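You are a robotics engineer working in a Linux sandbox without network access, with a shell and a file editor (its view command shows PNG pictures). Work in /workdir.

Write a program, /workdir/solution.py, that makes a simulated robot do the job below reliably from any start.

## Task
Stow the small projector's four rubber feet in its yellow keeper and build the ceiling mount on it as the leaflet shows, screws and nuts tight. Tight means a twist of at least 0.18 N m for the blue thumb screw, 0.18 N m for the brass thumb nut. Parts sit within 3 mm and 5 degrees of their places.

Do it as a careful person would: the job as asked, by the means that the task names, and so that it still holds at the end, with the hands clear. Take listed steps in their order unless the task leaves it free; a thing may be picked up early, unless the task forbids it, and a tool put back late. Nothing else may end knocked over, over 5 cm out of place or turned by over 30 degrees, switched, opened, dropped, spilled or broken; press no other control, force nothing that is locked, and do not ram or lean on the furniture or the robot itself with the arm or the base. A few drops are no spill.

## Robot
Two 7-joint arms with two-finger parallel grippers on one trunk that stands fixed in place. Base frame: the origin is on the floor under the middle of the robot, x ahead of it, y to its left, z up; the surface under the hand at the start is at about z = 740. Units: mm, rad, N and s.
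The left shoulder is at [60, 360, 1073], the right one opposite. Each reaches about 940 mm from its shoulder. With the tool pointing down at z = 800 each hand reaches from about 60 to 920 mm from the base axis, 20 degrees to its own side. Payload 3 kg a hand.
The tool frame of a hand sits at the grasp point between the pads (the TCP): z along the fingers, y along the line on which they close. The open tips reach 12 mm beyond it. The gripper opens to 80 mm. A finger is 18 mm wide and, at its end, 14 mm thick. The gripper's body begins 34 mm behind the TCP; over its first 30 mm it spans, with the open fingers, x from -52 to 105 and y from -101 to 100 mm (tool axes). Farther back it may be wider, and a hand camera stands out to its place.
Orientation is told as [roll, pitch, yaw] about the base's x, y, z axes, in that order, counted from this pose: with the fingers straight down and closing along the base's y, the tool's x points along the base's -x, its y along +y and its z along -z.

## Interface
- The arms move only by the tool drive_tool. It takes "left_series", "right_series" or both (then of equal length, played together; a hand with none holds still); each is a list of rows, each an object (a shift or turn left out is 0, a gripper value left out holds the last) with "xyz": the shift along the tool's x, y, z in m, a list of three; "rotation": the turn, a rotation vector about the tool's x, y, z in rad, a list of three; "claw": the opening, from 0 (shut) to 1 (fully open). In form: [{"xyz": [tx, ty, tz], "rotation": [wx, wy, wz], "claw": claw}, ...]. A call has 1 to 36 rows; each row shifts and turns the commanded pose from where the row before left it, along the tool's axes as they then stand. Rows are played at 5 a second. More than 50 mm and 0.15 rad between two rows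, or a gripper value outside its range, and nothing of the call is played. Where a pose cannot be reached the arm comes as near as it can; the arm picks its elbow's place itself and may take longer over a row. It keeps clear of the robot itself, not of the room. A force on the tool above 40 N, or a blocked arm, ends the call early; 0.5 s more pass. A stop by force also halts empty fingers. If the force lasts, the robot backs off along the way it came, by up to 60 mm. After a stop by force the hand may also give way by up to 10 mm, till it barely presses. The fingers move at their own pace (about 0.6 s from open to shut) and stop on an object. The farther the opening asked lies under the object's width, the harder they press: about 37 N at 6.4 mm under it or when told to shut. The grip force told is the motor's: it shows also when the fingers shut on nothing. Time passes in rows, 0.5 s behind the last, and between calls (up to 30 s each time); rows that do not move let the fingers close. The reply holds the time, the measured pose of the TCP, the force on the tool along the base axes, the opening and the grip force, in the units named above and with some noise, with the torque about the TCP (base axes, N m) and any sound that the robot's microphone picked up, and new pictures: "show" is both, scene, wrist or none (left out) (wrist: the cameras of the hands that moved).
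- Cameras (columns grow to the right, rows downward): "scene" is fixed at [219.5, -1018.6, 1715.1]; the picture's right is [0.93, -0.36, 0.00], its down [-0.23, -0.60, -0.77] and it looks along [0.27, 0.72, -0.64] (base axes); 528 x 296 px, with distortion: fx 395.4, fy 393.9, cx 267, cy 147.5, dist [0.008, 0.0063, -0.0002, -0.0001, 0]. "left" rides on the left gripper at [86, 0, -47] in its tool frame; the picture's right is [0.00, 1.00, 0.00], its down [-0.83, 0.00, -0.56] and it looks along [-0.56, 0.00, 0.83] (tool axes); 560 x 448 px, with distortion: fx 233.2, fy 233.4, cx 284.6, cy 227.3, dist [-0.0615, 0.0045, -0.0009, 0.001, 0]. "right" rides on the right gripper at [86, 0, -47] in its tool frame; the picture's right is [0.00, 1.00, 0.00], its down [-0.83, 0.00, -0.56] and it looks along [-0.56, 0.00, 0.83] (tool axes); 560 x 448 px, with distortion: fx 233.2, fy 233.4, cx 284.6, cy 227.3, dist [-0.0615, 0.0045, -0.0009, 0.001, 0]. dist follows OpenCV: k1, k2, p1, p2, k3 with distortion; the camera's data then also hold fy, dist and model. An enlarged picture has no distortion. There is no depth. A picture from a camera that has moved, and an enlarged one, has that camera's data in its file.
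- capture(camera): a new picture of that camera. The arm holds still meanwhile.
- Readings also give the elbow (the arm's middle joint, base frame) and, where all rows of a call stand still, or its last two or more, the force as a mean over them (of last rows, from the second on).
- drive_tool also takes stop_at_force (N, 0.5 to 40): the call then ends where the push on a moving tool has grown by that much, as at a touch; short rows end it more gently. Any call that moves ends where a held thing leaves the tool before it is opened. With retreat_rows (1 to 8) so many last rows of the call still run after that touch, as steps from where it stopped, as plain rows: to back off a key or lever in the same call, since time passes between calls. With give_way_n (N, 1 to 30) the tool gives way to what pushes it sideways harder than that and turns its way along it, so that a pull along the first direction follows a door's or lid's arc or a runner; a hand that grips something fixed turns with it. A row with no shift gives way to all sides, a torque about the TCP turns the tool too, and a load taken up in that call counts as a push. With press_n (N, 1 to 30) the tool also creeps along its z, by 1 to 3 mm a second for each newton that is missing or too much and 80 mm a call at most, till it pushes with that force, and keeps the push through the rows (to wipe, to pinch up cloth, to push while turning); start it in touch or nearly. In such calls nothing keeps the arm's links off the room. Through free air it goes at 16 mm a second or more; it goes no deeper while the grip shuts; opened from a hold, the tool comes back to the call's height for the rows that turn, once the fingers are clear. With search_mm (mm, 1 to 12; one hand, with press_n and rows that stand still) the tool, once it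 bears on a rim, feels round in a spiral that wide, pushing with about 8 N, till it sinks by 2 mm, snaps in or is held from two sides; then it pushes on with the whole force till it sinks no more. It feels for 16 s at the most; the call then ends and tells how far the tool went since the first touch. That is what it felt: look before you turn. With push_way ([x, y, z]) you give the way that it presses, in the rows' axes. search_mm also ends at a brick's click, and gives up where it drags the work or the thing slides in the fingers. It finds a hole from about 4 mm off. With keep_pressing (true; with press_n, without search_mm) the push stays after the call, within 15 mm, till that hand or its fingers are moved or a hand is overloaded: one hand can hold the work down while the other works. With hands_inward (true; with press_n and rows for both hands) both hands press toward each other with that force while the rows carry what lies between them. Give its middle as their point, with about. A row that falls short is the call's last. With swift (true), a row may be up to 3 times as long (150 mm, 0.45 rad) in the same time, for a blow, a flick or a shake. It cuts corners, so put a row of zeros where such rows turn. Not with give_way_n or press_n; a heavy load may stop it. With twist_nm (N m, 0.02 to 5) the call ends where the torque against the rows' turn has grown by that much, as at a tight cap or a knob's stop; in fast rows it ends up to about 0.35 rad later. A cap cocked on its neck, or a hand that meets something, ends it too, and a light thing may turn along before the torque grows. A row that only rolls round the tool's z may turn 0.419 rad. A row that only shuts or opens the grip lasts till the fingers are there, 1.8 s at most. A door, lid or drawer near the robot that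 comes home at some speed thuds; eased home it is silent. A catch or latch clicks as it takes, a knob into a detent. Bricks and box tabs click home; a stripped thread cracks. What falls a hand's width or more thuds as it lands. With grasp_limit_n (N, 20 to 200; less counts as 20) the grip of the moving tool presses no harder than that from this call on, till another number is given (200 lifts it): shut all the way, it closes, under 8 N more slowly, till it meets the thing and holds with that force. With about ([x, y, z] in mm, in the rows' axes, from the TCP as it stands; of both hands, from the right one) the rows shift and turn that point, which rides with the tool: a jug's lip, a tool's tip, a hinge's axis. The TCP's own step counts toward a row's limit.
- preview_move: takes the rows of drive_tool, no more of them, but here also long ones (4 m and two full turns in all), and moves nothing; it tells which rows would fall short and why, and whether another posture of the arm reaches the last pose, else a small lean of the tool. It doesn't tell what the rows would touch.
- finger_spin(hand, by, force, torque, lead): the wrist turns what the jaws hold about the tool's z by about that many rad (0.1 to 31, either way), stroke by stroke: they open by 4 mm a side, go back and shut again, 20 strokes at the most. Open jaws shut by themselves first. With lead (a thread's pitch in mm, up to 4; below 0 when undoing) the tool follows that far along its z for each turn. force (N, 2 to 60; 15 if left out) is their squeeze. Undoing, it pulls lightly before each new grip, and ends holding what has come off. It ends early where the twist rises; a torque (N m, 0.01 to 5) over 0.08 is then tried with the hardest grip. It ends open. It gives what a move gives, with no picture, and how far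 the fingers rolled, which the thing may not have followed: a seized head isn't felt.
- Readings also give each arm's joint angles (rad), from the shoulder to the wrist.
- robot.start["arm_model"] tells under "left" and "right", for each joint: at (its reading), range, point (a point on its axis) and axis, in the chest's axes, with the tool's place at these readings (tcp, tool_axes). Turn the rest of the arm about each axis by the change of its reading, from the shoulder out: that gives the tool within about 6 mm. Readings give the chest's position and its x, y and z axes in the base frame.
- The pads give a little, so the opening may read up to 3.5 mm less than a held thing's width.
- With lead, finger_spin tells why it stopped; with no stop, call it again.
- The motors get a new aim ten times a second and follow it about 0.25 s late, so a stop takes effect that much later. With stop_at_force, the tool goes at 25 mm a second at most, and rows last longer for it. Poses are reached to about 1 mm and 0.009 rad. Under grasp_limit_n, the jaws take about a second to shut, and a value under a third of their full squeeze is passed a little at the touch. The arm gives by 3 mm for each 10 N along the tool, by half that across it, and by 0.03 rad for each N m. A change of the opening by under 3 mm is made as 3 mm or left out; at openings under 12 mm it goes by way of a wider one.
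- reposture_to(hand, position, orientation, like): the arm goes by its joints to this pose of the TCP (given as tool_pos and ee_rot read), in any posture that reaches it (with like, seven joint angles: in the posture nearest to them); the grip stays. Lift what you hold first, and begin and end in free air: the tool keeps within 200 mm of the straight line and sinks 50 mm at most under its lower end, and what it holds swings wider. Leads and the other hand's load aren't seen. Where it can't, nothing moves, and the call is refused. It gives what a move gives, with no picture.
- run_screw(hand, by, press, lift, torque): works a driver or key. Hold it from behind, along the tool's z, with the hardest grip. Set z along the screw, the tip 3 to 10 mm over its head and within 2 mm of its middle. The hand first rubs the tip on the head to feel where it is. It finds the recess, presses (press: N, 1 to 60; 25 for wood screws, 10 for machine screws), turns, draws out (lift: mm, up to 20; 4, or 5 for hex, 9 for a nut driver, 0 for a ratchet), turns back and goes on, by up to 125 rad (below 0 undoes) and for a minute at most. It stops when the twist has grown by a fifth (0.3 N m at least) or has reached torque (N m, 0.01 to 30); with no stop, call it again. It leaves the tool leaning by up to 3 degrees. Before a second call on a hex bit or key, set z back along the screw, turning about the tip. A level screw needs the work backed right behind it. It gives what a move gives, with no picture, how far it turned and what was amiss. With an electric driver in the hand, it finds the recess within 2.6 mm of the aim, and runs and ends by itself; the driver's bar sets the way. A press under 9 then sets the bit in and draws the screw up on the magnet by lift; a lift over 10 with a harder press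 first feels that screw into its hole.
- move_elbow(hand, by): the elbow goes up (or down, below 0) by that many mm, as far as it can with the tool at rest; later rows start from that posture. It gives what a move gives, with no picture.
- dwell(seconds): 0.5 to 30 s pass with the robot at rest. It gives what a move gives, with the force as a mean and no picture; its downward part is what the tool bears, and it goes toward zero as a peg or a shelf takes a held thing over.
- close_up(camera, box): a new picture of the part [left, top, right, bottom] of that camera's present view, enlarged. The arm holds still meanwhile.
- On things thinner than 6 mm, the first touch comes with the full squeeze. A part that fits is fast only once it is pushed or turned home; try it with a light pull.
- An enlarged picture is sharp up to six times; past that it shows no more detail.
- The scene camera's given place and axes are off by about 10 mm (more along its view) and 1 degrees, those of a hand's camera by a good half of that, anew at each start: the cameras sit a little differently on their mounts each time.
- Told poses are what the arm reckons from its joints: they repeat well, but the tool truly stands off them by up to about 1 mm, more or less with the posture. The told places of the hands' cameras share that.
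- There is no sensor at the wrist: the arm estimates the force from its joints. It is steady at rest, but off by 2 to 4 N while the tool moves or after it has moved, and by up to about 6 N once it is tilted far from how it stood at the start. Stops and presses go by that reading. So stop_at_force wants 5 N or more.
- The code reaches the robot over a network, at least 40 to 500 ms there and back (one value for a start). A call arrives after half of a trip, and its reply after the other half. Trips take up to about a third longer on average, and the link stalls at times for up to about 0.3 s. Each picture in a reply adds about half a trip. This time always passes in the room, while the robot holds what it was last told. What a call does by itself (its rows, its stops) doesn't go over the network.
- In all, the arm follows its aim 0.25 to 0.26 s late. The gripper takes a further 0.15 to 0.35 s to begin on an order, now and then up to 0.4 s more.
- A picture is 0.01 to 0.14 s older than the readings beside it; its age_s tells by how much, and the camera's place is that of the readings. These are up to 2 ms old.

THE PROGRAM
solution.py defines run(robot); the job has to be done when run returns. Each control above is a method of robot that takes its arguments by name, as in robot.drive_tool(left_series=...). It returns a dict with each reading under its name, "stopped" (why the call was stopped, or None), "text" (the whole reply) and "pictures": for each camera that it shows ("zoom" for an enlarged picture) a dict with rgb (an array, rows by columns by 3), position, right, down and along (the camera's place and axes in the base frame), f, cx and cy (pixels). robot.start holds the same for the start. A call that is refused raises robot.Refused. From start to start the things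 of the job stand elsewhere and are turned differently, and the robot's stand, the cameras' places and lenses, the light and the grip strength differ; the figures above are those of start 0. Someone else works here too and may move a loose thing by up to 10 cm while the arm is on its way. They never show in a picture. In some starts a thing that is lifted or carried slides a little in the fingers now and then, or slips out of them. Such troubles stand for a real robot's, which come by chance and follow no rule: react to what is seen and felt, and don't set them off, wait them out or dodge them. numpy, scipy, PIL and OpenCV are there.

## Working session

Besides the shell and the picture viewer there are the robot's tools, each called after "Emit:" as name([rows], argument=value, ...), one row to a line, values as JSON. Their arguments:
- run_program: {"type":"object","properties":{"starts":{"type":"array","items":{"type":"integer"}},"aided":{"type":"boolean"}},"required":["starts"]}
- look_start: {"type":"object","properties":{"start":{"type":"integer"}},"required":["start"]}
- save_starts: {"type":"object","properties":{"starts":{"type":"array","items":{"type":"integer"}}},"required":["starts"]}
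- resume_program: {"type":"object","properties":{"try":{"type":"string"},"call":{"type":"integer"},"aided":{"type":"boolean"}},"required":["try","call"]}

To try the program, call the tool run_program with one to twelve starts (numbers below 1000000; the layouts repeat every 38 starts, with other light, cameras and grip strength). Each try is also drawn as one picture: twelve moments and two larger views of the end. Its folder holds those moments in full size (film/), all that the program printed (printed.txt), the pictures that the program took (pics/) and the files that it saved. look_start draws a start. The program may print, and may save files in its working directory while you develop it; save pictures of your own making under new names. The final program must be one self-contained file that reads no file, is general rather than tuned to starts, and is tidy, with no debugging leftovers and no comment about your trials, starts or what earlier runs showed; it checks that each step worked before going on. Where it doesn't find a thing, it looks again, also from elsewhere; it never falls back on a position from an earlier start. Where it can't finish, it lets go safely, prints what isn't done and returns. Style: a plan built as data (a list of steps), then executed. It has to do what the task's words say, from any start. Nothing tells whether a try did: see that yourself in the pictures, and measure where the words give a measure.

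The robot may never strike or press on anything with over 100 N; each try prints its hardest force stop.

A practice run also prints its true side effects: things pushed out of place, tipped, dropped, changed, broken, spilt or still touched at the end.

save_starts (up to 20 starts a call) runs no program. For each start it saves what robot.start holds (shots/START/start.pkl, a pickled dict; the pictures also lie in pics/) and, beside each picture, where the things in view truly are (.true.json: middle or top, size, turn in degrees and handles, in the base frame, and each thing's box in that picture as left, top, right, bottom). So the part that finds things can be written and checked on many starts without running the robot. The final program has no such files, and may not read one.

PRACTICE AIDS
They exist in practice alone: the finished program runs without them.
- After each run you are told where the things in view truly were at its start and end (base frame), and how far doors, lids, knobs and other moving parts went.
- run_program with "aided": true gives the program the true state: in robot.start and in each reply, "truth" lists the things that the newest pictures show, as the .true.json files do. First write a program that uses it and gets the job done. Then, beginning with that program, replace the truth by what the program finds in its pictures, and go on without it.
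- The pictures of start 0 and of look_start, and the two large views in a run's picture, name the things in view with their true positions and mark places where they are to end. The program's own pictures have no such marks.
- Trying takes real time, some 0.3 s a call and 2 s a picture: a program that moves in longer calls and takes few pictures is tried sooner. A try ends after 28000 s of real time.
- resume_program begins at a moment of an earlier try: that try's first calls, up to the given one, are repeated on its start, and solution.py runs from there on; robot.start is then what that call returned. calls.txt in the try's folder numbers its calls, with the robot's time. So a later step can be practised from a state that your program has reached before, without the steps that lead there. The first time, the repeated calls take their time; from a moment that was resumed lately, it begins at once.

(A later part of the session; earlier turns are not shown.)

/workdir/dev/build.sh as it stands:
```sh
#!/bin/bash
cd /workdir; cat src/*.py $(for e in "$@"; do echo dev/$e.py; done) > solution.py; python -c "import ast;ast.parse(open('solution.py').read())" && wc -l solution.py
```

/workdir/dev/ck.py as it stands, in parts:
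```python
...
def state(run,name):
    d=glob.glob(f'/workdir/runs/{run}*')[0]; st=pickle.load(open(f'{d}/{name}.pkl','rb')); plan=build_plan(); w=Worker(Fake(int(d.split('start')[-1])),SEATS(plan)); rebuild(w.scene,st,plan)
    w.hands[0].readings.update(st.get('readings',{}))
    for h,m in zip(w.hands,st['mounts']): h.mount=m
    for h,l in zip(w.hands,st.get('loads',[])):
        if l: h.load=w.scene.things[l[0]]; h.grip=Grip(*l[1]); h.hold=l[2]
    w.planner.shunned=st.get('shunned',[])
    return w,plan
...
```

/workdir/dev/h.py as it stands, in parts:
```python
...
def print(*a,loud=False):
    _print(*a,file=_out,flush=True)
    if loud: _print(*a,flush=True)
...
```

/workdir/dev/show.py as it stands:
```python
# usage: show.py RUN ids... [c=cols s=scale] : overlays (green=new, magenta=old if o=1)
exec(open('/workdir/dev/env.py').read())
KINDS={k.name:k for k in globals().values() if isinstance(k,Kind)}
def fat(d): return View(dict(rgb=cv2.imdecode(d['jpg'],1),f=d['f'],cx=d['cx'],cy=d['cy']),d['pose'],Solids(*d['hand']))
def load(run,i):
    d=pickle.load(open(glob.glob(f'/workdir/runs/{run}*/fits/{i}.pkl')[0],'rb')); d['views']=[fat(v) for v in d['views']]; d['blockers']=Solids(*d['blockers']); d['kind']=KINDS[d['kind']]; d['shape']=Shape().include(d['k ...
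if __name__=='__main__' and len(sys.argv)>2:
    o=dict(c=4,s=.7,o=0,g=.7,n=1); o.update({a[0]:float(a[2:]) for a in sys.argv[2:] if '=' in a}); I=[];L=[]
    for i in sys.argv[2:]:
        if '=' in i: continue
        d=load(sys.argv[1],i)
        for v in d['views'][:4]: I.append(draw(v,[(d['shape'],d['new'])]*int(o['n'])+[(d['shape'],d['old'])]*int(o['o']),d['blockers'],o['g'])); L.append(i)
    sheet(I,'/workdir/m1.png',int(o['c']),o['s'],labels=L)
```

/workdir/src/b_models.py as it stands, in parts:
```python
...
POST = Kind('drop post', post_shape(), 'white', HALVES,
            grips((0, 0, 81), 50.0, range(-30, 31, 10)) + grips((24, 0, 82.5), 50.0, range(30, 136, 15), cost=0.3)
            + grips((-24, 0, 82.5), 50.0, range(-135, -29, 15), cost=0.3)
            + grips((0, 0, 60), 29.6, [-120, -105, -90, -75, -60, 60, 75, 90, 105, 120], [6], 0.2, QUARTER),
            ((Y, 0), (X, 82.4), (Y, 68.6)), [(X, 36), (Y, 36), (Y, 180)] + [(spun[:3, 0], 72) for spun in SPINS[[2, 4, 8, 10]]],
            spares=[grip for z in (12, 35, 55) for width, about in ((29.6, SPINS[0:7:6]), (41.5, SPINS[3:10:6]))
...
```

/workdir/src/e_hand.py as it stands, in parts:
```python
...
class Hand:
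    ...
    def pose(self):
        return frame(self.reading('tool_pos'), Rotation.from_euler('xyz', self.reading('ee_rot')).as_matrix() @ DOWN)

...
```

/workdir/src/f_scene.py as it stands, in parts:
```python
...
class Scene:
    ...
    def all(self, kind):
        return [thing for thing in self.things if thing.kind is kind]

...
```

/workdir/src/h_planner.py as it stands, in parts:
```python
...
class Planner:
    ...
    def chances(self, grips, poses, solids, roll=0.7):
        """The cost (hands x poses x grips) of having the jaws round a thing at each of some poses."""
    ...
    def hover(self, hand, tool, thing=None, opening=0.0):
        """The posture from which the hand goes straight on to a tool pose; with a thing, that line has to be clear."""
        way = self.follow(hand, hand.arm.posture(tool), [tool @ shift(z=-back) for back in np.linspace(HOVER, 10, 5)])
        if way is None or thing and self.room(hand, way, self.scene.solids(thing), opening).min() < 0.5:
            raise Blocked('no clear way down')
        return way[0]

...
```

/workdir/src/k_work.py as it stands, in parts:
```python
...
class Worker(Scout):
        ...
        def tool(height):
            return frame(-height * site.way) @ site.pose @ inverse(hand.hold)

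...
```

```bash
cd /workdir && cat src/b_models.py
```

```text
# ------------------------------------------------------------------------------------------------ models

SOCKETS = [(100, 72), (100, -72), (-100, -72), (-100, 72)]
RINGS = [(x, -82.4) for x in (-54, -18, 18, 54)]
DECK, PLATEAU, RING_FLOOR, SOCKET_FLOOR = 80.0, 88.0, 82.0, 89.0
ARM_TOP, DISC_TOP, STUD_X = 108.0, 111.0, 56.0
CHEEK, PIN_HEIGHT = 18.6, 27.0
SPINS = turn(Z, np.arange(24) * np.pi / 12)
HALVES, FIXED = SPINS[::12], SPINS[:1]


def keeper_shape():
    shape = Shape(1.5).box((-69, -95.4, RING_FLOOR - 0.5), (69, -69.4, RING_FLOOR), foot=False)
    for x, y in RINGS:
        shape.lathe([(11.77, 0), (11.77, 5.8), (9.68, 5.8), (9.68, 5)], shift(x, y, RING_FLOOR), solid=False)
        shape.add(cylinder(11.77, 0, 5.8, shift(x, y, RING_FLOOR)))
    return shape


def projector_shape():
    shape = keeper_shape().add(block((-130, -105, 0), (130, 105, DECK - 3), 14),
                               block((-126, -101, DECK - 3), (126, 101, DECK), 14),
                               block((-77.5, -56, DECK), (77.5, 56, PLATEAU), 10),
                               cylinder(35, 105, 127, shift(72, 0, 42) @ turn(X, np.pi / 2)))
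    for x, y in SOCKETS:
        shape.lathe([(13.4, DECK), (12.75, 93.8, 0.6), (9.8, 93.8), (9.8, 93)], shift(x, y), solid=False)
        shape.add(cylinder(12.75, DECK, SOCKET_FLOOR, shift(x, y)))
        for k in range(8):
            shape.add(block((9.3, -4.5, SOCKET_FLOOR), (12.3, 4.5, 94), 0, shift(x, y) @ turn(Z, k * np.pi / 4)))
        for radius in (4.8, 2.65):
            shape.wall(circle(x, y, radius), SOCKET_FLOOR, 89.3, hole=True, foot=False)
    return shape


def foot_shape():
    return Shape(1.0).lathe([(0, 0), (8.2, 0, 1.5), (8.2, 16.8, 2.0), (0, 16.8)])


def spacer_shape():
    return Shape(1.0).lathe([(2.75, 1), (2.75, 0), (8.28, 0, 1.2), (8.28, 16.1), (5.4, 16.1), (4.65, 18.6),
                             (2.75, 18.6), (2.75, 17.6)])


def screw_shape():
    return Shape(1.0).lathe([(0, -22.3), (1.7, -22.3), (2.25, -21.4), (2.25, 0), (8.4, 0), (8.4, 2.1), (4.9, 2.1), (4.9, 7),
                             (12.7, 7, 0.9), (12.7, 19, 0.9), (0, 19)])


def nut_shape():
    return Shape(1.0).lathe([(3, 1), (3, 0), (7.2, 0), (7.2, 5.4), (13.05, 5.4), (12.55, 15.9), (3, 15.9), (3, 15)])


def pin_shape():
    return Shape(1.0).lathe([(0, -46), (1.7, -46), (3.55, -42), (3.55, 0), (9, 0), (9, 3), (7.45, 7), (7.45, 22),
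                             (9, 26), (9, 29), (8, 30), (0, 30)])


def arm_shape():
    hole, width = np.array([44.0, 72.0]), 11.5
    a, quarter = np.arctan2(hole[1], hole[0]), np.pi / 2
    shape = Shape(1.5).wall(np.vstack([arc(hole[0], -hole[1], width, -a - quarter, quarter - a), [[width / np.sin(a), 0]],
                                       arc(*hole, width, a - quarter, a + quarter),
                                       arc(0, 0, width, a + quarter, 3 * quarter - a)]), -3, 0)
    for side in (-1, 1):
        end = hole * [1, side]
        shape.wall(circle(*end, 6), -3, 0, hole=True).wall(slot([0.24 * end, 0.75 * end], 2.6), -3, 0, hole=True)
        shape.add(block((-width, -width, -3), (np.hypot(*hole) + width, width, 0), width, turn(Z, side * a)))
    return shape.lathe([(2.95, 0), (2.95, 14.7), (2.35, 15.5), (0, 15.5)]).add(block((-5, -7, -20), (5, 7, -3)))


def disc_shape():
    shape = Shape(2.0).lathe([(0, -3), (75, -3), (75, 0), (0, 0)])
    for half in (np.eye(4), turn(Z, np.pi)):
        cheek = half @ turn(X, np.pi / 2)
        shape.wall(circle(STUD_X, 0, 4.3), -3, 0, half, hole=True)
        shape.wall(np.vstack([[[-18.5, 0], [18.5, 0]], arc(0, 27, 18.5, 0, np.pi)]), 15.7, CHEEK, cheek)
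        shape.wall(circle(0, PIN_HEIGHT, 4.5), 15.7, CHEEK, cheek, hole=True)
        shape.add(block((-18.5, 0, 15.7), (18.5, 27, CHEEK), 0, cheek), cylinder(18.5, 15.7, CHEEK, cheek @ shift(y=27)))
        shape.box((15.7, -15.7, 0), (18.5, 15.7, 12), at=half)
        radii = np.linspace(36.3, 63, 9)
        for middle in (52, 78, 104, 130):
            a = rad(middle - 0.72 * (radii - 49.5))
            shape.wall(slot(np.c_[radii * np.cos(a), radii * np.sin(a)], 2.95), -3, 0, half, hole=True)
    return shape


def post_shape():
    shape = Shape(2.0).box((-45, -25, 77), (45, 25, 88), 7).box((-14.8, -14.8, 0), (14.8, 14.8, 77))
    for x in (-32, 32):
        shape.wall(slot([(x, -9), (x, 9)], 3.5), 77, 88, hole=True)
    return shape.wall(circle(0, 0, 4.6), -14.8, 14.8, shift(z=PIN_HEIGHT) @ turn(X, np.pi / 2), hole=True)


def screw_tray_shape():
    shape = Shape(3.0).box((-76.2, -95.1, 0), (76.2, 95.1, 7))
    for y in (-69, -23, 23, 69):
        shape.lathe([(7.3, 7), (7.3, 32.2), (3.4, 32.2), (3.4, 31)], shift(48.4, y)).add(cylinder(2.5, 7, 12, shift(1, y)))
    return shape.add(cylinder(2.5, 7, 12, shift(-49, 23)), cylinder(2.5, 7, 12, shift(-49, 69)),
                     block((-34, -63, 7), (-11, -42, 26)))


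def arm_tray_shape():
    shape = Shape(3.0).box((-94.8, -71.8, 0), (94.8, 71.8, 6.2))
    for x, y in rectangle(72, 57.7):
        shape.lathe([(8.8, 6.2), (8.8, 24), (5.2, 24), (5.2, 26.6), (0, 26.6)], shift(x, y))
    return shape


def stand_shape():
    shape = Shape(2.0).box((-35, -35, 0), (35, 35, 6.3)).wall(rectangle(18.4, 18.4), 6.3, 17.4, foot=False)
    return shape.wall(rectangle(16, 16), 6.3, 17.4, hole=True, foot=False).add(
        *(block((16, -18.4, 6.3), (18.4, 18.4, 17.4), 0, side) for side in SPINS[::6]))


def leaflet_shape():
    board = turn(Y, rad(27))
    return Shape(6.0).wall(rectangle(150, 212) + [150, 0], -1, 0, board @ turn(Y, -np.pi / 2), foot=False).add(
        block((0, -212, 0), (6, 212, 300), 0, board))


def balls(low, high, radius):
    """Spheres (x, y, z, radius) that line a box from inside."""
    steps = [np.linspace(a + radius, b - radius, int(np.ceil((b - a - 2 * radius) / (1.5 * radius))) + 1)
             for a, b in zip(low, high)]
    index = np.indices([len(s) for s in steps]).reshape(3, -1).T
    index = index[((index == 0) | (index == index.max(0))).any(1)]
    return np.c_[np.array([s[k] for s, k in zip(steps, index.T)]).T, np.full(len(index), radius)]


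FINGER_BOXES = [((-8.8, 0, -6), (8.8, 14, 12.2), 3.5), ((-10, 3, -22), (10, 21, -6), 6), ((-11, 5, -36), (11, 27, -20), 7)]
FINGER = np.vstack([balls(*box) for box in FINGER_BOXES])
PALM = np.vstack([balls((-26, -102, -58), (26, 102, -34), 12), balls((-32, -102, -102), (32, 102, -50), 22),
                  balls((-54, -18, -82), (-26, 18, -44), 12), balls((68, -24, -70), (107, 24, -29), 12),
                  [[38, 0, -76, 18], [58, 0, -66, 18], [0, 0, -120, 48], [0, 0, -160, 50], [0, 0, -215, 55]]])


def finger_balls(gap):
    return np.vstack([(FINGER + [0, gap / 2, 0, 0]) * [1, side, 1, 1] for side in (1, -1)])


def hand_solids(gap):
    """What hides the view of the hand's own camera."""
    return sum((block(low, high, 0, turn(Z, half) @ shift(y=gap / 2)) for low, high, _ in FINGER_BOXES
                for half in (0, np.pi)), block((-26, -102, -100), (26, 102, -34)))


PAD_MIDDLE, TIP = 3.4, 12.2  # along the tool's z
TO_LENS = unit([86, 0, -50])  # from the pads, in the tool's axes
Grip = namedtuple('Grip', 'tool width opening cost square spare', defaults=[False, False])


def grips(centre, width, angles, backs=(0,), cost=0.0, about=FIXED, square=True):
    """Grips that close along y on a centre: they lean about y by the angles and may be drawn back a little."""
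    return [Grip(frame(centre) @ spun @ turn(Y, rad(angle)) @ frame(axes=DOWN) @ shift(z=-PAD_MIDDLE - back), width, width + 9,
                 cost + (back / 8) ** 2, square and angle == 0) for spun in about for angle in angles for back in backs]


def head_on(tool):
    """Whether the camera looks along a turned part that the tool holds, so that its tilt doesn't show."""
    return tool[2, :3] @ TO_LENS > 0.92


class Kind:
    """What all things of one sort share: shape, colour, symmetries, grips and the ways to lie.

    leans: how it rests on a level surface; tilts: how else it may be found; painted: the heights between which it
    has its colour; holds: the grips to try (a kind without any stands level on the table); spares: more grips, only
    to get it out of an awkward place.
    """

    def __init__(self, name, shape, colour, turns=FIXED, holds=(), leans=((Y, 0),), tilts=(), painted=(-99, 130), spares=()):
        self.name, self.shape, self.colour, self.turns = name, shape, colour, turns
        self.round = len(turns) > 2
        self.grips = [grip._replace(cost=grip.cost + 3 * (self.round and head_on(grip.tool))) for grip in self.fitting(holds)]
        self.spares = self.fitting(self.varied([*holds, *spares], 1500)) if holds else []
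        self.proof = 0.62 if holds else 0.5  # the merit from which a find counts
        corners = shape.solids.hulls().reshape(-1, 3)
        self.middle = (corners.min(0) + corners.max(0)) / 2
        self.radius = np.linalg.norm(corners - self.middle, axis=1).max()
        self.rests = [self.resting(turn(axis, rad(angle))) for axis, angle in leans]
        leans = np.array([turn(axis, rad(angle)) for axis, angle in [*leans, *tilts]])
        self.attitudes = (SPINS[:, None] @ leans).reshape(-1, 4, 4)
        low, high = corners.min(0), corners.max(0)
        margin, count = 6 + self.radius / 20, int(np.clip(2 * self.radius, 60, 240))
        points = np.random.default_rng(0).uniform(low - margin, high + margin, (30000, 3))
        distance = shape.solids.distance(points)
        skin = np.vstack([shape.edges[::1 + len(shape.edges) // 80, :3], points[np.abs(distance + 0.3) < 0.3][:30]])
        self.balls = np.c_[skin, np.zeros(len(skin))]
        distance = np.maximum(distance, np.maximum(painted[0] - points[:, 2], points[:, 2] - painted[1]))
        self.inner = points[distance < -0.4][:count]  # points that have its colour, and points around it that don't
        if high[2] - low[2] < 50 and not self.round:
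            points[:, 2] = np.median(self.inner[:, 2])
            distance = shape.solids.distance(points)
        self.outer = points[(distance > 3) & (distance < margin)][:count]

    def fitting(self, holds):
        """The grips in which the open hand is clear of the thing itself."""
        spheres = [carried(grip.tool[None], np.vstack([PALM, finger_balls(grip.opening)])) for grip in holds]
        return list(compress(holds, self.shape.solids.room(np.vstack(spheres), 2) > 1)) if holds else []

    def varied(self, holds, count):
        """Grips near the given ones: off the pads' middle, leaning a little otherwise, and with the jaws less open."""
        random, pad = np.random.default_rng(0), shift(z=PAD_MIDDLE)
        jogs = random.uniform(-1, 1, (count, 7)) * [5.5, 0, 1, 0, 0.15, 0, 0.13 * self.round]
        return [Grip(turn(Z, jog[6]) @ grip.tool @ pad @ from_twist(jog[:6]) @ inverse(pad), grip.width, grip.width + 5,
                     grip.cost + 1 + (jog[0] / 6) ** 2, spare=True) for grip, jog in zip(cycle(holds), jogs)]

    def resting(self, lean):
        """The leaning pose that has the middle over the origin and the lowest point at height zero."""
        x, y, _ = apply(lean, self.middle)
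        return shift(-x, -y, -self.shape.solids.moved(lean).bounds()[0][:, 2].min()) @ lean


AROUND, BACKWARDS = range(-135, 136, 15), range(150, 211, 15)
ANY_SIDE = ((Y, 0), (Y, 90), (Y, 180))
PROPPED = ((Y, 45), (Y, 135))
QUARTER = turn(Z, [np.pi / 2])


def end_grips(low, high, backs):
    """Grips on the two ends of a turned part, to get it out of a narrow place."""
    return grips((0, 0, (low + high) / 2), high - low, [0], backs, 0.5, turn(X, [np.pi / 2, -np.pi / 2]), square=False)


FOOT = Kind('rubber foot', foot_shape(), 'dark', SPINS,
            grips((0, 0, 11.5), 16.4, AROUND, (2, 4.5, 7.5)) + end_grips(0, 16.8, (2.5, 6)), ANY_SIDE[:2])
SPACER = Kind('spacer', spacer_shape(), 'white', SPINS,
              grips((0, 0, 11), 16.7, AROUND, (2, 4.5, 7.5)) + end_grips(0, 18.6, (2.5, 6)), ANY_SIDE, PROPPED,
              spares=grips((0, 0, 6), 16.7, [*AROUND, *BACKWARDS], (2, 7.5)))
SCREW = Kind('thumb screw', screw_shape(), 'blue', SPINS,
             grips((0, 0, 13), 25.8, AROUND, (0, 3, 6)) + end_grips(-22.3, 19, (0, 3.5)),
             ANY_SIDE[1:], ((Y, 0), (Y, 70), (Y, 110)), (7, 19),
             grips((0, 0, 13), 25.8, BACKWARDS, (3, 6)) + grips((0, 0, -15), 4.5, [*AROUND, *BACKWARDS], (2, 5, 7), 0.5))
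NUT = Kind('thumb nut', nut_shape(), 'yellow', SPINS,
           grips((0, 0, 10.5), 26.4, AROUND, (1, 3.5, 6)) + end_grips(0, 15.9, (1, 5, 9)), ANY_SIDE, PROPPED,
           spares=grips((0, 0, 10.5), 26.4, BACKWARDS, (3.5, 6)))
PIN = Kind('locking pin', pin_shape(), 'red', SPINS, grips((0, 0, 15), 16.0, AROUND, (0, 3, 6)),
           ((Y, 82.6),), ((Y, 90),), (0, 30), grips((0, 0, -15), 7.1, AROUND, (4, 7), 0.5))
ARM = Kind('mount arm', arm_shape(), 'white', FIXED,
           grips((0, 0, 9), 5.9, [0], [1.5], about=SPINS) + grips((0, 0, 12.5), 5.9, [-20, 20], cost=0.3, about=SPINS[::2])
           + grips((0, 0, 13.8), 5.9, [-40, 40], cost=0.8, about=SPINS[::2]),
           ((Y, 18.6),), ((Y, 0), (X, 10), (X, -10)), (-3, 0))
DISC = Kind('mount disc', disc_shape(), 'white', HALVES,
            grips((0, 0, 38), 37.2, range(-60, 61, 10))  # above the pin's holes, in which a pad could catch
            + grips((0, 17.1, 24), 37.0, range(-60, 61, 15), cost=1.5, about=QUARTER)
            + grips((0, -17.1, 24), 37.0, range(-60, 61, 15), cost=1.5, about=QUARTER))
POST = Kind('drop post', post_shape(), 'white', HALVES,
            grips((0, 0, 81), 50.0, range(-30, 31, 10)) + grips((24, 0, 82.5), 50.0, range(30, 136, 15), cost=0.3)
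            + grips((-24, 0, 82.5), 50.0, range(-135, -29, 15), cost=0.3)
            + grips((0, 0, 60), 29.6, [-120, -105, -90, -75, -60, 60, 75, 90, 105, 120], [6], 0.2, QUARTER),
            ((Y, 0), (X, 82.4), (Y, 68.6)), [(X, 36), (Y, 36), (Y, 180)] + [(spun[:3, 0], 72) for spun in SPINS[[2, 4, 8, 10]]],
            spares=[grip for z in (12, 35, 55) for width, about in ((29.6, SPINS[0:7:6]), (41.5, SPINS[3:10:6]))
                    for grip in grips((0, 0, z), width, [*AROUND, *BACKWARDS], (0, 6), 0.5, about)]
            + grips((0, 0, 82.5), 51.0, range(-24, 25, 8), about=turn(X, rad([-35, -29, -22, -14, 14, 22, 29, 35]))))
PROJECTOR = Kind('projector', projector_shape(), 'dark', painted=(70, 80))
KEEPER = Kind('keeper', keeper_shape(), 'yellow')
SCREW_TRAY = Kind('screw tray', screw_tray_shape(), 'grey')
ARM_TRAY = Kind('arm tray', arm_tray_shape(), 'grey', HALVES)
STAND = Kind('post stand', stand_shape(), 'grey', HALVES)
LEAFLET = Kind('leaflet', leaflet_shape(), 'white')
STOCK = {LEAFLET: 1, DISC: 1, ARM: 2, POST: 1, SCREW_TRAY: 1, ARM_TRAY: 1, STAND: 1, PIN: 1, SCREW: 4, NUT: 2, SPACER: 4,
         FOOT: 4}


# For dragging the projector: grips on each of its sockets, and points all round its sides.
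SOCKET_GRIPS = [grips((x, y, 91), 28.5, [0], about=SPINS[::2]) + grips((x, y, 94), 28.5, [-40, -20, 20, 40], about=SPINS[::2])
                for x, y in SOCKETS]
# For centring an arm's end round its spacer: grips across each of its legs.
LEG_GRIPS = {side: grips((27.3, 44.7 * side, -1.5), 23.0, [-20, 0, 20], [4.5], about=turn(Z, side * np.arctan2(72, 44)) @ HALVES)
             for side in (-1, 1)}
LABEL = block((-42, -18, PLATEAU), (42, 18, PLATEAU + 10))
FLANKS = Shape(10.0).box((-130, -105, 4), (130, 105, 76), 14).box((37, -127, 4), (107, -105, 40)).edges[:, :4] * [1, 1, 1, 0]
```

```bash
cd /workdir && cat src/k_work.py src/l_run.py src/i_plan.py
```

```text
# -------------------------------------------------------------------------------------------------- work

TIGHT = 0.18  # N m, for screws and nuts alike
TWIST_NOISE = 0.1  # of one reading
STROKE = 1.25  # how far the wrist rolls at a time to turn them
PUSH = 10.0  # how far the hand aims beyond the end of a push fit: the arm's give turns that into the force
PATIENCE = 24  # how many moves and searches one step may take


class Worker(Scout):
    """Carries out the steps of a plan: picks, puts, presses and screws, and checks each result."""

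    def __init__(self, robot, seats):
        super().__init__(robot)
        self.seats = seats
        self.finished = set()  # the steps without a seat that are done
        self.tries = Counter()
        self.sunk = Counter()  # how far the part in each seat has been screwed down

    def is_done(self, step):
        if not step.seat:
            return step in self.finished
        thing = self.scene.anchor(step.seat)
        return bool(thing) and (thing.fast or {'place': True, 'align': thing.aligned}.get(step.action, False))

    def execute(self, plan):
        """Work on the first step that is not done, thinking it over after each setback, until none is left."""
        lost, trouble = None, 'there is no headway'
        while step := next((step for step in plan if not self.is_done(step)), None):
            if not self.tries[step]:
                self.planner.shunned.clear()
            elif self.tries[step] >= PATIENCE:
                raise Setback(trouble)
            self.tries[step] += 1
            try:
                if lost:
                    self.refind(lost)
                    lost = None
                elif getattr(self, step.action)(step):
                    self.finished.add(step)
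            except Setback as setback:
                lost, trouble = self.dropped() or setback.thing, str(setback)

    @property
    def held(self):
        return [hand.load for hand in self.hands if hand.load]

    def dropped(self):
        """The thing that has left the jaws unasked, if one has."""
        for hand in self.hands:
            if hand.load:
                hand.call('dwell', seconds=1.0)
                if hand.empty:
                    thing, hand.load = hand.load, None
                    return thing

    def withdraw(self):
        """Put down what is held and take both hands out of the way."""
        for _ in range(3):
            with suppress(Setback):
                self.dropped()
                if self.held:
                    self.perform(self.planner.choose(self.held, None))
        for hand in self.hands:
            with suppress(Setback):
                self.follow_path(hand, hand.home)

    # the actions of the plan; those without a seat tell when they have finished

    def find_things(self, step):
        self.survey(stray=40 * (self.tries[step] > 1))
        return True

    def draw_near(self, step):
        """Drag the projector if some of the work on it would be out of reach."""
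        stretch = self.planner.stretch
        enough = max(stretch(self.scene.projector.pose) - 20, EASY_REACH + 12)
        if self.held:
            return self.perform(self.planner.choose(self.held, None))
        if stretch(self.scene.projector.pose) < EASY_REACH + 20 or self.tries[step] > PATIENCE / 2:
            return True
        try:
            move = self.planner.drag(lambda pose: stretch(pose) < enough)
        except Blocked:
            return True
        self.perform(move)

    def gather(self, step):
        """Fetch the parts that the assembly would put out of reach later on."""
        scene = self.scene
        later = sum((seat.kind.shape.solids.moved(scene.projector.pose @ seat.pose) for seat in self.seats
                     if seat.kind not in (POST, PIN)), scene.solids(*scene.loose()))
        for thing in scene.loose():
            thing.remote = thing.remote or not (thing in scene.riders() or self.planner.can_grip(thing, later))
        parts = self.held or [thing for thing in scene.loose() if thing.remote]
        if not parts or self.tries[step] > PATIENCE / 2:
            return True
        try:
            move = self.planner.set_aside(parts, Solids(), far=not self.held)
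        except Blocked:
            return True
        self.perform(move)

    def place(self, step):
        """Take a part one leg of its way to a seat, or make room for that."""
        scene, seat = self.scene, step.seat
        if not scene.loose(seat.kind):
            self.search(seat.kind)
        intruders = [thing for thing in scene.intruders(seat) if thing not in self.held]
        parts = self.held or intruders or scene.loose(seat.kind)
        if not parts:
            self.tries[step] += PATIENCE // 3
            raise Setback(f'no {seat.kind.name} is to be found')
        if not self.held and parts[0].kind is seat.kind and scene.sits(parts[0], seat):
            self.confirm(parts[0], seat)
        elif parts[0].kind is not seat.kind or len(intruders + self.held) > 1 or any(hand.askew for hand in self.hands):
            self.perform(self.planner.set_aside(parts, Solids()))
        else:
            try:
                move = self.planner.choose(parts, seat)
            except Blocked:
                move = self.way_out(parts, lambda thing: self.planner.choose([thing], seat))
            self.perform(move, seat)

    def press(self, step):
        self.work_on(step, self.planner.along_axis, self.press_home)

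    def align(self, step):
        self.work_on(step, self.planner.across_leg, self.centre_arm)

    def tighten(self, step):
        self.work_on(step, self.planner.along_axis, self.screw_down)

    def inspect(self, _):
        """Look the assembly over from all round, for the parts that nothing holds down."""
        scene = self.scene
        views = self.circle_round(apply(scene.projector.pose, [0, -30, 120]), 110, (280,), 5)
        if not self.refit(scene.projector, views, 4.0, LEVEL):
            raise Lost(scene.projector)
        for thing in scene.all(FOOT) + scene.all(POST) + scene.all(PIN):
            seen = self.refit(thing, views, 5.0, LYING)
            if seen is False or seen and not scene.sits(thing, thing.seat):
                if thing.kind is POST:  # it cannot go back in past the pin
                    scene.all(PIN)[0].seat = None
                raise Lost(thing, 'has left its place')
        return True

    # picking and putting

    def way_out(self, things, need):
        """A move that may end a blockage; where there is none, a loose thing is looked at anew."""
        if self.held:
            return self.planner.choose(self.held, None)
        try:
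            return self.planner.make_room(things, need)
        except Blocked:
            if things[0].seat:
                raise
            raise Lost(things[0], 'cannot be got at') from None

    def perform(self, move, seat=None):
        """Carry out a pull, or a transfer to a stop or into a seat."""
        if isinstance(move, Pull):
            with self.planner.trying(move.poses[0] @ move.grip.tool):
                return self.pull(move)
        if not move.hand.load:
            with self.planner.trying(move.source @ move.grip.tool):
                self.pick(move)
        with self.planner.trying(move.site.pose @ move.grip.tool):
            self.travel(move.hand, self.planner.outlook(move, move.hand.hold))
            if move.final:
                self.install(move, seat)
            else:
                self.put_down(move)

    def hover_over(self, hand, pose, grip):
        self.travel(hand, self.planner.hover(hand, pose @ grip.tool))
        hand.grip = grip
        hand.jaws(grip.opening)

    def close_in(self, hand, tool, thing):
        """Bring the open jaws straight on to a tool pose round a thing."""
        lowest = (carried(tool[None], finger_balls(hand.gap))[0] @ [0, 0, 1, -1]).min()
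        tool = shift(z=max(0, self.scene.table + 1.2 - lowest)) @ tool
        self.planner.require_room(hand, tool, thing)
        stopped = hand.move(tool @ shift(z=-26), step=8, stop_at_force=11) or hand.move(tool, step=5, stop_at_force=7)
        if stopped and apart(hand.pose, tool)[0] > 2.5:
            hand.move(tool @ shift(z=-HOVER))
            raise Lost(thing, 'or something else was in the way of the fingers')

    def grasp(self, hand, pose, thing):
        self.close_in(hand, pose @ hand.grip.tool, thing)
        hand.jaws(0)
        if not hand.fits:
            self.release(hand)
            raise Lost(thing, 'was not between the jaws as planned')

    def release(self, hand):
        hand.load = None
        hand.jaws(max(hand.grip.opening, hand.gap + 6))
        self.back_off(hand)

    def back_off(self, hand):
        hand.move(hand.pose @ shift(z=-HOVER), step=18, rest=1)

    def pick(self, transfer):
        thing, hand, grip = transfer[:3]
        thing.pose = transfer.source
        self.hover_over(hand, thing.pose, grip)
        self.sight(hand, thing, 7.0)
        self.grasp(hand, thing.pose, thing)
        start = hand.pose
        hand.load, hand.hold = thing, inverse(start) @ thing.pose
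        hand.hold[1, 3] = inverse(grip.tool)[1, 3]
        thing.remote = thing.aligned = thing.fast = False
        if hand.move(frame(self.planner.lift(thing)) @ start, step=5, rest=1, stop_at_force=32 if thing.kind is FOOT else 14):
            hand.call('dwell', seconds=1.0)
            if not hand.empty:
                hand.move(start, step=3, stop_at_force=25)
                self.release(hand)
            raise Lost(thing, 'could not be lifted')
        self.measure_hold(hand)

    def lower(self, hand, site):
        """Take the load along the site's way until it touches or is a little beyond; tells whether it has touched."""
        def tool(height):
            return frame(-height * site.way) @ site.pose @ inverse(hand.hold)

        stopped = hand.move(tool(site.depth + 8), tool(site.depth + 3), step=8, stop_at_force=11)
        if stopped:
            raise Setback(f'the {hand.side} arm was stopped: {stopped}')
        return hand.move(tool(-2.0), step=2.0, stop_at_force=7)

    def put_down(self, transfer):
        thing, hand = transfer[:2]
        spot, projector = transfer.site.pose[:3, 3], self.scene.projector
        if spot[2] > self.scene.table + DECK - 5 and self.refit(projector, [hand.look(spot, 150)], 4.0, LEVEL) is False:
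            raise Lost(projector)
        self.measure_hold(hand)
        self.lower(hand, transfer.site)
        self.release(hand)
        self.sight(hand, thing, 16.0)

    def install(self, transfer, seat):
        """Put the load into its seat, as far as it goes without turning or hard pressing."""
        thing, hand = transfer[:2]
        variant = inverse(self.scene.site(seat).pose) @ transfer.site.pose
        site = self.measure_site(hand, seat)
        site = site._replace(pose=frame(-seat.tight * site.way) @ site.pose @ variant, depth=seat.depth - seat.tight)
        self.measure_hold(hand)
        if hand.askew:
            raise Setback(f'the {thing.kind.name} has twisted in the jaws')
        self.planner.require_room(hand, site.pose @ inverse(hand.hold), thing)

        def left():
            return (site.pose[:3, 3] - thing.pose[:3, 3]) @ site.way

        try:
            if self.lower(hand, site) and left() > seat.slack and not hand.empty:
                hand.press(site.way, 10, search_mm=3)
            if left() > seat.slack:
                raise Setback(f'the {thing.kind.name} did not go in')
        except Setback:
            hand.move(frame(min(left() - site.depth - 12, 0) * site.way) @ hand.pose, step=6)
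            self.measure_hold(hand)
            raise
        self.release(hand)
        self.sunk[seat] = 0.0
        self.measure_seated(hand, thing, seat)

    def pull(self, pull):
        """Drag the projector by one of its sockets."""
        hand, grip, poses = pull
        projector = self.scene.projector
        self.hover_over(hand, projector.pose, grip)
        self.measure_projector(hand, [apply(projector.pose, grip.tool[:3, 3])])
        self.grasp(hand, projector.pose, projector)
        hold = inverse(poses[0]) @ hand.pose
        hand.drag([pose @ hold for pose in poses[1:]])
        self.scene.place(projector, poses[-1] @ inverse(poses[0]) @ projector.pose)
        self.release(hand)
        self.locate_projector()

    # fastening

    def work_on(self, step, access, means):
        """Work on a seated part by some means, or make room for that."""
        thing = self.scene.anchor(step.seat)
        try:
            hand, grip, pose = access(thing)
        except Blocked:
            return self.perform(self.way_out([thing], access))
        with self.planner.trying(pose @ grip.tool):
            means(hand, grip, pose, thing)

    def press_home(self, hand, grip, pose, thing):
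        """Press on a part's top with the shut fingertips, and feel whether it has gone all the way down."""
        if hand.pose[2, 2] > -0.999 or np.linalg.norm((hand.pose - pose)[:2, 3]) > 10 or self.planner.shunned:
            self.hover_over(hand, pose, grip)
            self.measure_seated(hand, thing, thing.seat)
        site = self.scene.site(thing.seat).pose
        home = frame(apply(site, [0, 0, 2 * thing.kind.middle[2] + TIP]), hand.pose[:3, :3])
        hand.jaws(0)
        hand.move(home @ shift(z=-9), step=20)
        way = 0.15 * unit((hand.arm.shoulder - home[:3, 3]) * [1, 1, 0]) - Z  # under load the arm strays outward
        stopped = hand.steer([frame((PUSH + 1.5 * min(len(self.planner.shunned), 3)) * way) @ home], step=1.5, rest=2)
        thing.fast = not stopped and hand.reading('ft_force')[2] > 8 and -3 < (hand.pose - home)[2, 3] < 1.6
        hand.steer([home @ shift(z=-HOVER)], step=15, rest=1)
        hand.jaws(grip.opening)
        self.measure_seated(hand, thing, thing.seat)
        if not thing.fast:
            raise Setback(f'the {thing.kind.name} does not go home')

    def centre_arm(self, hand, grip, pose, screw):
        """Pinch an arm's leg where it belongs, so that its end drops round the spacer's step if it has ridden up."""
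        arm = self.scene.anchor(screw.seat.clamps)
        self.hover_over(hand, pose, grip)
        self.measure_projector(hand, [screw.pose[:3, 3]])
        self.grasp(hand, self.scene.projector.pose @ arm.seat.pose, arm)
        self.release(hand)
        if self.offset_under(hand, arm, screw) > 1.8 and len(self.planner.shunned) < 2:
            raise Setback('the mount arm does not lie flat on its spacer')
        screw.aligned = True

    def screw_down(self, hand, grip, pose, thing):
        """Turn a part stroke by stroke until the jaws slip on it, with a twist that is measured to be enough."""
        seat, grip = thing.seat, grip._replace(tool=grip.tool @ turn(Z, -STROKE / 2))
        self.hover_over(hand, pose, grip)
        self.measure_seated(hand, thing, seat)
        self.close_in(hand, frame(thing.pose[:3, 3], pose[:3, :3]) @ grip.tool, thing)
        lead, rising, idle, slow = seat.pitch * STROKE / (2 * np.pi), False, [], []
        try:
            hand.jaws(grip.opening, grasp_limit_n=seat.squeeze)
            for depth in np.arange(self.sunk[seat] + lead, max(self.sunk[seat], seat.tight) + 16 * lead, lead):
                count = 7 if rising or depth > seat.tight else 1  # the twist peaks at the rim's lobes, so it is read often
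                twists = [hand.roll(thing, STROKE / count, True, lead * (depth < seat.tight) / count) for _ in range(count)]
                idle.append(hand.roll(thing, -STROKE, False))
                rising, slow = np.mean(twists) - np.mean(idle + [0]) > TIGHT / 2, slow[-7:] + [twists] if count > 1 else []
                if not rising:
                    self.sunk[seat] = depth
                elif len(slow) > 2 and np.mean(slow, 0).max() - np.mean(idle) > TIGHT + 1.5 * TWIST_NOISE / np.sqrt(len(slow)):
                    break
            else:
                raise Setback(f'the {thing.kind.name} does not get tight')
            thing.fast = self.sunk[seat] > seat.tight - 1.5
            if not thing.fast:
                for angle in (STROKE, -STROKE) * 4:
                    hand.roll(thing, angle, shut=angle < 0)
                self.sunk[seat], thing.aligned = self.sunk[seat] - 4 * lead, False
                raise Setback(f'the {thing.kind.name} jammed')
        finally:
            hand.jaws(grip.opening, grasp_limit_n=200)
            self.back_off(hand)
        self.measure_seated(hand, thing, seat)
def run(robot):
    plan = build_plan()
    worker = Worker(robot, [step.seat for step in plan if step.action == 'place'])
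    try:
        worker.execute(plan)
    except Setback as setback:
        print(f'Giving up: {setback}.')
    worker.withdraw()
    for step in plan:
        if not worker.is_done(step):
            print('Not done:', step.action.replace('_', ' '), step.seat.name if step.seat else '')
# -------------------------------------------------------------------------------------------------- plan

@dataclass(eq=False)
class Seat:
    """The place of one part, in the projector's frame."""
    name: str
    kind: Kind
    pose: np.ndarray
    marks: list  # what the part goes into or onto: each a seat (None for the projector itself) and a point
    depth: float  # how far it goes in
    way: tuple = (0, 0, -1)
    tight: float = 0.0  # the last stretch of the depth, which takes pressing or, with a pitch, turning
    pitch: float = 0.0
    squeeze: float = 200.0  # the grip to turn it with: the jaws slip before the thread comes to harm
    slack: float = 2.0  # how much earlier it may come to a stop
    clamps: 'Seat' = None


Step = namedtuple('Step', 'action seat', defaults=[None])


def build_plan():
    feet = [Seat(f'rubber foot {k + 1} in the keeper', FOOT, shift(x, y, RING_FLOOR), [(None, (x, y, 88))], 5.8,
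                 tight=3.0, slack=1.5) for k, (x, y) in enumerate(RINGS)]
    spacers = [Seat(f'spacer {k + 1} in its socket', SPACER, shift(x, y, SOCKET_FLOOR), [(None, (x, y, 94))], 5.0, slack=2.5)
               for k, (x, y) in enumerate(SOCKETS)]
    bores = [(spacer, (x, y, 107.5)) for spacer, (x, y) in zip(spacers, SOCKETS)]
    arms = [Seat(f'arm {k + 1} on its spacers', ARM, half @ shift(STUD_X, 0, ARM_TOP), bores[2 * k:2 * k + 2], 2.5, slack=1.5)
            for k, half in enumerate(HALVES)]
    screws = [Seat(f'thumb screw {k + 1} in its socket', SCREW, shift(x, y, ARM_TOP), [bores[k]], 21.5, tight=3.2, pitch=0.8,
                   squeeze=27.0, clamps=arms[k // 2]) for k, (x, y) in enumerate(SOCKETS)]
    studs = [(arm, (x, 0, 120)) for arm, x in zip(arms, (STUD_X, -STUD_X))]
    disc = Seat('the disc on the studs', DISC, shift(z=DISC_TOP), studs, 15.5, slack=2.5)
    nuts = [Seat(f'thumb nut {k + 1} on its stud', NUT, shift(*stud[1][:2], DISC_TOP), [stud], 12.5, tight=6.0, pitch=1.0,
                 slack=3.5) for k, stud in enumerate(studs)]
    cheeks = [(disc, (0, y, DISC_TOP + PIN_HEIGHT)) for y in (-CHEEK, CHEEK)]
    post = Seat('the drop post in the clevis', POST, shift(z=DISC_TOP), cheeks, 45.5, slack=2.5)
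    pin = Seat('the locking pin through the post', PIN, frame(cheeks[0][1], rotation(X, np.pi / 2)), cheeks, 46.0, (0, 1, 0))
    return ([Step('find_things'), Step('draw_near')]
            + [Step(action, foot) for foot in feet for action in ('place', 'press')]
            + [Step('gather')] + [Step('place', seat) for seat in spacers + arms + screws]
            + [Step(action, screw) for action in ('align', 'tighten') for screw in screws]
            + [Step('place', seat) for seat in [disc] + nuts]
            + [Step('tighten', nut) for nut in nuts]
            + [Step('place', post), Step('place', pin), Step('inspect')])
```

```bash
cd /workdir && cat dev/plan.py dev/ck.py dev/sim.py && cat > dev/t.py <<'EOF'
exec(open('/workdir/dev/plan.py').read())
w,plan=state('044_start16','ck34'); P=w.planner; sc=w.scene; t=sc.all(POST)[0]
print(t.pose.round(2))
solids=sc.solids(t)
G=POST.spares
c=P.chances(G,t.pose@POST.turns,solids); print(np.isfinite(c).sum(),c.min())
idx=[np.unravel_index(i,c.shape) for i in np.argsort(c,axis=None)[:np.isfinite(c).sum()]]
stops=P.stops(t,solids,True); print(len(stops))
S=(stops[:,None]@POST.turns).reshape(-1,4,4)
for k,v,g in idx:
    T=t.pose@POST.turns[v]@G[g].tool
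    cs=P.chances([G[g]],S,solids,0.7)
    try: P.hover(w.hands[k],T,t,G[g].opening); hv='ok'
    except Blocked as e: hv=str(e)
    print(c[k,v,g].round(1),k,G[g].width,G[g].tool[:3,3].round(1),G[g].tool[:3,2].round(2),T[:3,2].round(2),T[2,1].round(2),'stops',np.isfinite(cs[k]).sum(),hv)
EOF
bash dev/build.sh h && python dev/t.py
```

```text
# offline planner test with perfect execution
exec(open('/workdir/dev/ck.py').read())
def scene(s):
    g=[x for x in sorted(glob.glob(f'/workdir/runs/[0-9]*_start{s}/ck1.pkl')) if x.split('/')[-2]>'024']
    if g: return state(g[-1].split('/')[-2],'ck1')
    plan=build_plan(); w=Worker(Fake(s),SEATS(plan)); T=pickle.load(open(f'/workdir/dev/scenes/{s}.pkl','rb'))
    w.scene.things=[Thing(KINDS[n],p) for n,p in T]; w.scene.table=T[0][1][2,3]; w.scene.free,w.scene.outline=pickle.load(open(f'/workdir/dev/scenes/{s}t.pkl','rb')); return w,plan
def topmap(w,size=.45,extra=()):
    im=np.full((int(800*size),int(1240*size),3),255,np.uint8); px=lambda p:np.round(np.c_[(620-p[:,1])*size,(1050-p[:,0])*size]).astype(np.int32)
    cv2.polylines(im,[px(w.scene.outline)],True,(150,150,150))
    col=dict(white=(0,160,0),dark=(0,0,0),blue=(255,0,0),yellow=(0,170,220),red=(0,0,255),grey=(130,130,130))
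    for t in w.scene.things:
        for h in t.solids.hulls(): cv2.polylines(im,[cv2.convexHull(px(h))],True,col[t.kind.colour])
    for h in list(extra)+list(w.scene.clutter.hulls()): cv2.polylines(im,[cv2.convexHull(px(h))],True,(255,0,255))
    for y in(360,-360): cv2.circle(im,tuple(px(np.array([[60,y]]))[0].tolist()),int(795*size),(200,200,255))
    return im
def grid(ims,cols,out='/workdir/m1.png'):
    while len(ims)%cols: ims.append(ims[0]*0+255)
    cv2.imwrite(out,np.vstack([np.hstack(ims[i:i+cols]) for i in range(0,len(ims),cols)]))
def stuck(s):
    w,plan=scene(s); rebuild(w.scene,pickle.load(open(f'/workdir/dev/stuck{s}.pkl','rb')),plan); return w,plan
def label(im,t): cv2.putText(im,str(t),(5,18),0,.6,(0,0,0),2); return im
SEATS=lambda plan:[s.seat for s in plan if s.action=='place']
# offline worker from a run's checkpoint: w,plan=state('016_start0','ck6')
exec(open('/workdir/dev/show.py').read().split("if __name__")[0])
class Fake:
    class Refused(Exception): pass
    def __init__(s,n): s.start=pickle.load(open(f'/workdir/shots/{n%38}/start.pkl','rb'))
def rebuild(sc,st,plan):
    sc.table,sc.free,sc.outline=st['table'],st['free'],st['outline']; sc.things=[]; sc.clutter=Solids(*st.get("clutter",()))
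    if sc.free.shape[1]==2: sc.free=np.c_[sc.free,np.full(len(sc.free),45)]
    for n,p,s,f in st['things']:
        t=Thing(KINDS[n],p); t.seat=next((x.seat for x in plan if x.seat and x.seat.name==s),None); t.fast=bool(f&1); t.aligned=f>1; sc.things.append(t)
def state(run,name):
    d=glob.glob(f'/workdir/runs/{run}*')[0]; st=pickle.load(open(f'{d}/{name}.pkl','rb')); plan=build_plan(); w=Worker(Fake(int(d.split('start')[-1])),SEATS(plan)); rebuild(w.scene,st,plan)
    w.hands[0].readings.update(st.get('readings',{}))
    for h,m in zip(w.hands,st['mounts']): h.mount=m
    for h,l in zip(w.hands,st.get('loads',[])):
        if l: h.load=w.scene.things[l[0]]; h.grip=Grip(*l[1]); h.hold=l[2]
    w.planner.shunned=st.get('shunned',[])
    return w,plan
def finds(run,i):
    d=glob.glob(f'/workdir/runs/{run}*')[0]; f=pickle.load(open(f'{d}/finds/{i}.pkl','rb')); V=[]
    for x in pickle.load(open(f'{d}/finds/v{f["views"]}.pkl','rb')): v=fat(x); v.wood=x['wood']; V.append(v)
    sc=Scene(740); rebuild(sc,f['scene'],build_plan()); return KINDS[f['kind']],f['count'],V,sc,f['region'],f['found']
def things(w):
    for t in w.scene.things: print(' ',t.kind.name,t.middle,'tilt %d'%np.degrees(np.arccos(np.clip(t.pose[2,2],-1,1))),t.seat and t.seat.name or '')
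# offline: run the executor with perfect skills; prints the moves chosen per layout
exec(open('/workdir/dev/plan.py').read())
def keep(w):
    sc=w.scene; pickle.dump(dict(table=sc.table,free=sc.free,outline=sc.outline,things=[(t.kind.name,t.pose,t.seat and t.seat.name,t.fast+2*t.aligned) for t in sc.things]),open('/workdir/dev/stuck%d.pkl'%w.n,'wb'))
def simulate(w,plan,verbose=False):
    out=[]; sc=w.scene
    def perform(m,seat=None):
        if isinstance(m,Pull):
            out.append('PULL(%s %.0fmm %.0fdeg)'%(m.hand.side[0],*np.multiply(apart(m.poses[0],m.poses[-1]),[1,57.3]))); sc.place(sc.projector,m.poses[-1]); return
        m.thing.pose=m.site.pose; m.thing.remote=False
        L=[int(np.degrees(np.arccos(np.clip(-(p@m.grip.tool)[2,2],-1,1)))) for p in (m.source,m.site.pose)]
        if m.final: m.thing.seat=seat
        out.append('%s%s%s'%(m.thing.kind.name.split()[-1][:2],'' if m.final else '>stop'+'!'*m.grip.spare,'' if max(L)<25 else '%d/%d'%tuple(L)))
    def fasten(step,access,means):
        t=sc.anchor(step.seat)
        try: access(t); t.aligned=True; t.fast=step.action!='align'
        except Blocked: perform(w.way_out([t],access))
    w.perform,w.work_on,w.search=perform,fasten,lambda *a:None; w.finished|={s for s in plan if s.action in("find_things","inspect")}
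    t=time.time()
    for step in plan:
        for i in range(10):
            if w.is_done(step): break
            w.tries[step]+=1
            try:
                if getattr(w,step.action)(step): w.finished.add(step)
            except Setback as e: keep(w); return out+['FAIL %s %s: %s'%(step.action,step.seat and step.seat.name,e)],time.time()-t
        else: return out+['LOOP %s'%(step.seat and step.seat.name)],time.time()-t
    return out,time.time()-t
if __name__=='__main__' and len(sys.argv)>1:
  for s in map(int,sys.argv[1:]):
    w,plan=scene(s); w.n=s; miss={k.name:w.scene.missing(k) for k in STOCK if w.scene.missing(k)}; s0=w.planner.stretch(w.scene.projector.pose)
    o,t=simulate(w,plan); print(s,'stretch %.0f'%s0,miss or '','%.0fs'%t,*o,flush=True)
2715 solution.py
[[  0.41  -0.73   0.54 802.73]
 [  0.6   -0.22  -0.77 285.24]
 [  0.68   0.64   0.35 759.16]
 [  0.     0.     0.     1.  ]]
9 2.721635271664769
252
2.7 0 41.5 [ 1.6  1.6 10. ] [-0.67 -0.67  0.31] [ 0.38 -0.49 -0.78] -0.03 stops 0 ok
3.0 0 41.5 [-6.7 -6.7  9.9] [0.71 0.71 0.04] [ 0.25 -0.3  -0.92] 0.03 stops 0 ok
3.0 0 41.5 [6.4 6.4 6.7] [-0.68 -0.68  0.28] [ 0.37 -0.47 -0.8 ] -0.03 stops 0 ok
3.0 0 41.5 [ 6.   6.  10.3] [-0.7  -0.7   0.15] [ 0.31 -0.38 -0.87] -0.03 stops 0 ok
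3.1 0 41.5 [ 3.5  3.5 14.4] [-0.65 -0.65  0.41] [ 0.43 -0.56 -0.71] -0.03 stops 0 ok
3.5 0 41.5 [ 7.   7.  13.6] [-0.66 -0.66  0.36] [ 0.41 -0.53 -0.74] -0.03 stops 0 ok
3.6 0 41.5 [ 6.3  6.3 31.7] [-0.64 -0.64  0.44] [ 0.44 -0.58 -0.69] -0.03 stops 0 ok
3.6 0 41.5 [ 5.8  5.8 28.6] [-0.62 -0.62  0.49] [ 0.46 -0.61 -0.65] -0.03 stops 0 ok
3.7 0 41.5 [-6.2 -6.2  7. ] [ 0.71  0.71 -0.05] [ 0.2  -0.23 -0.95] 0.03 stops 0 ok
```

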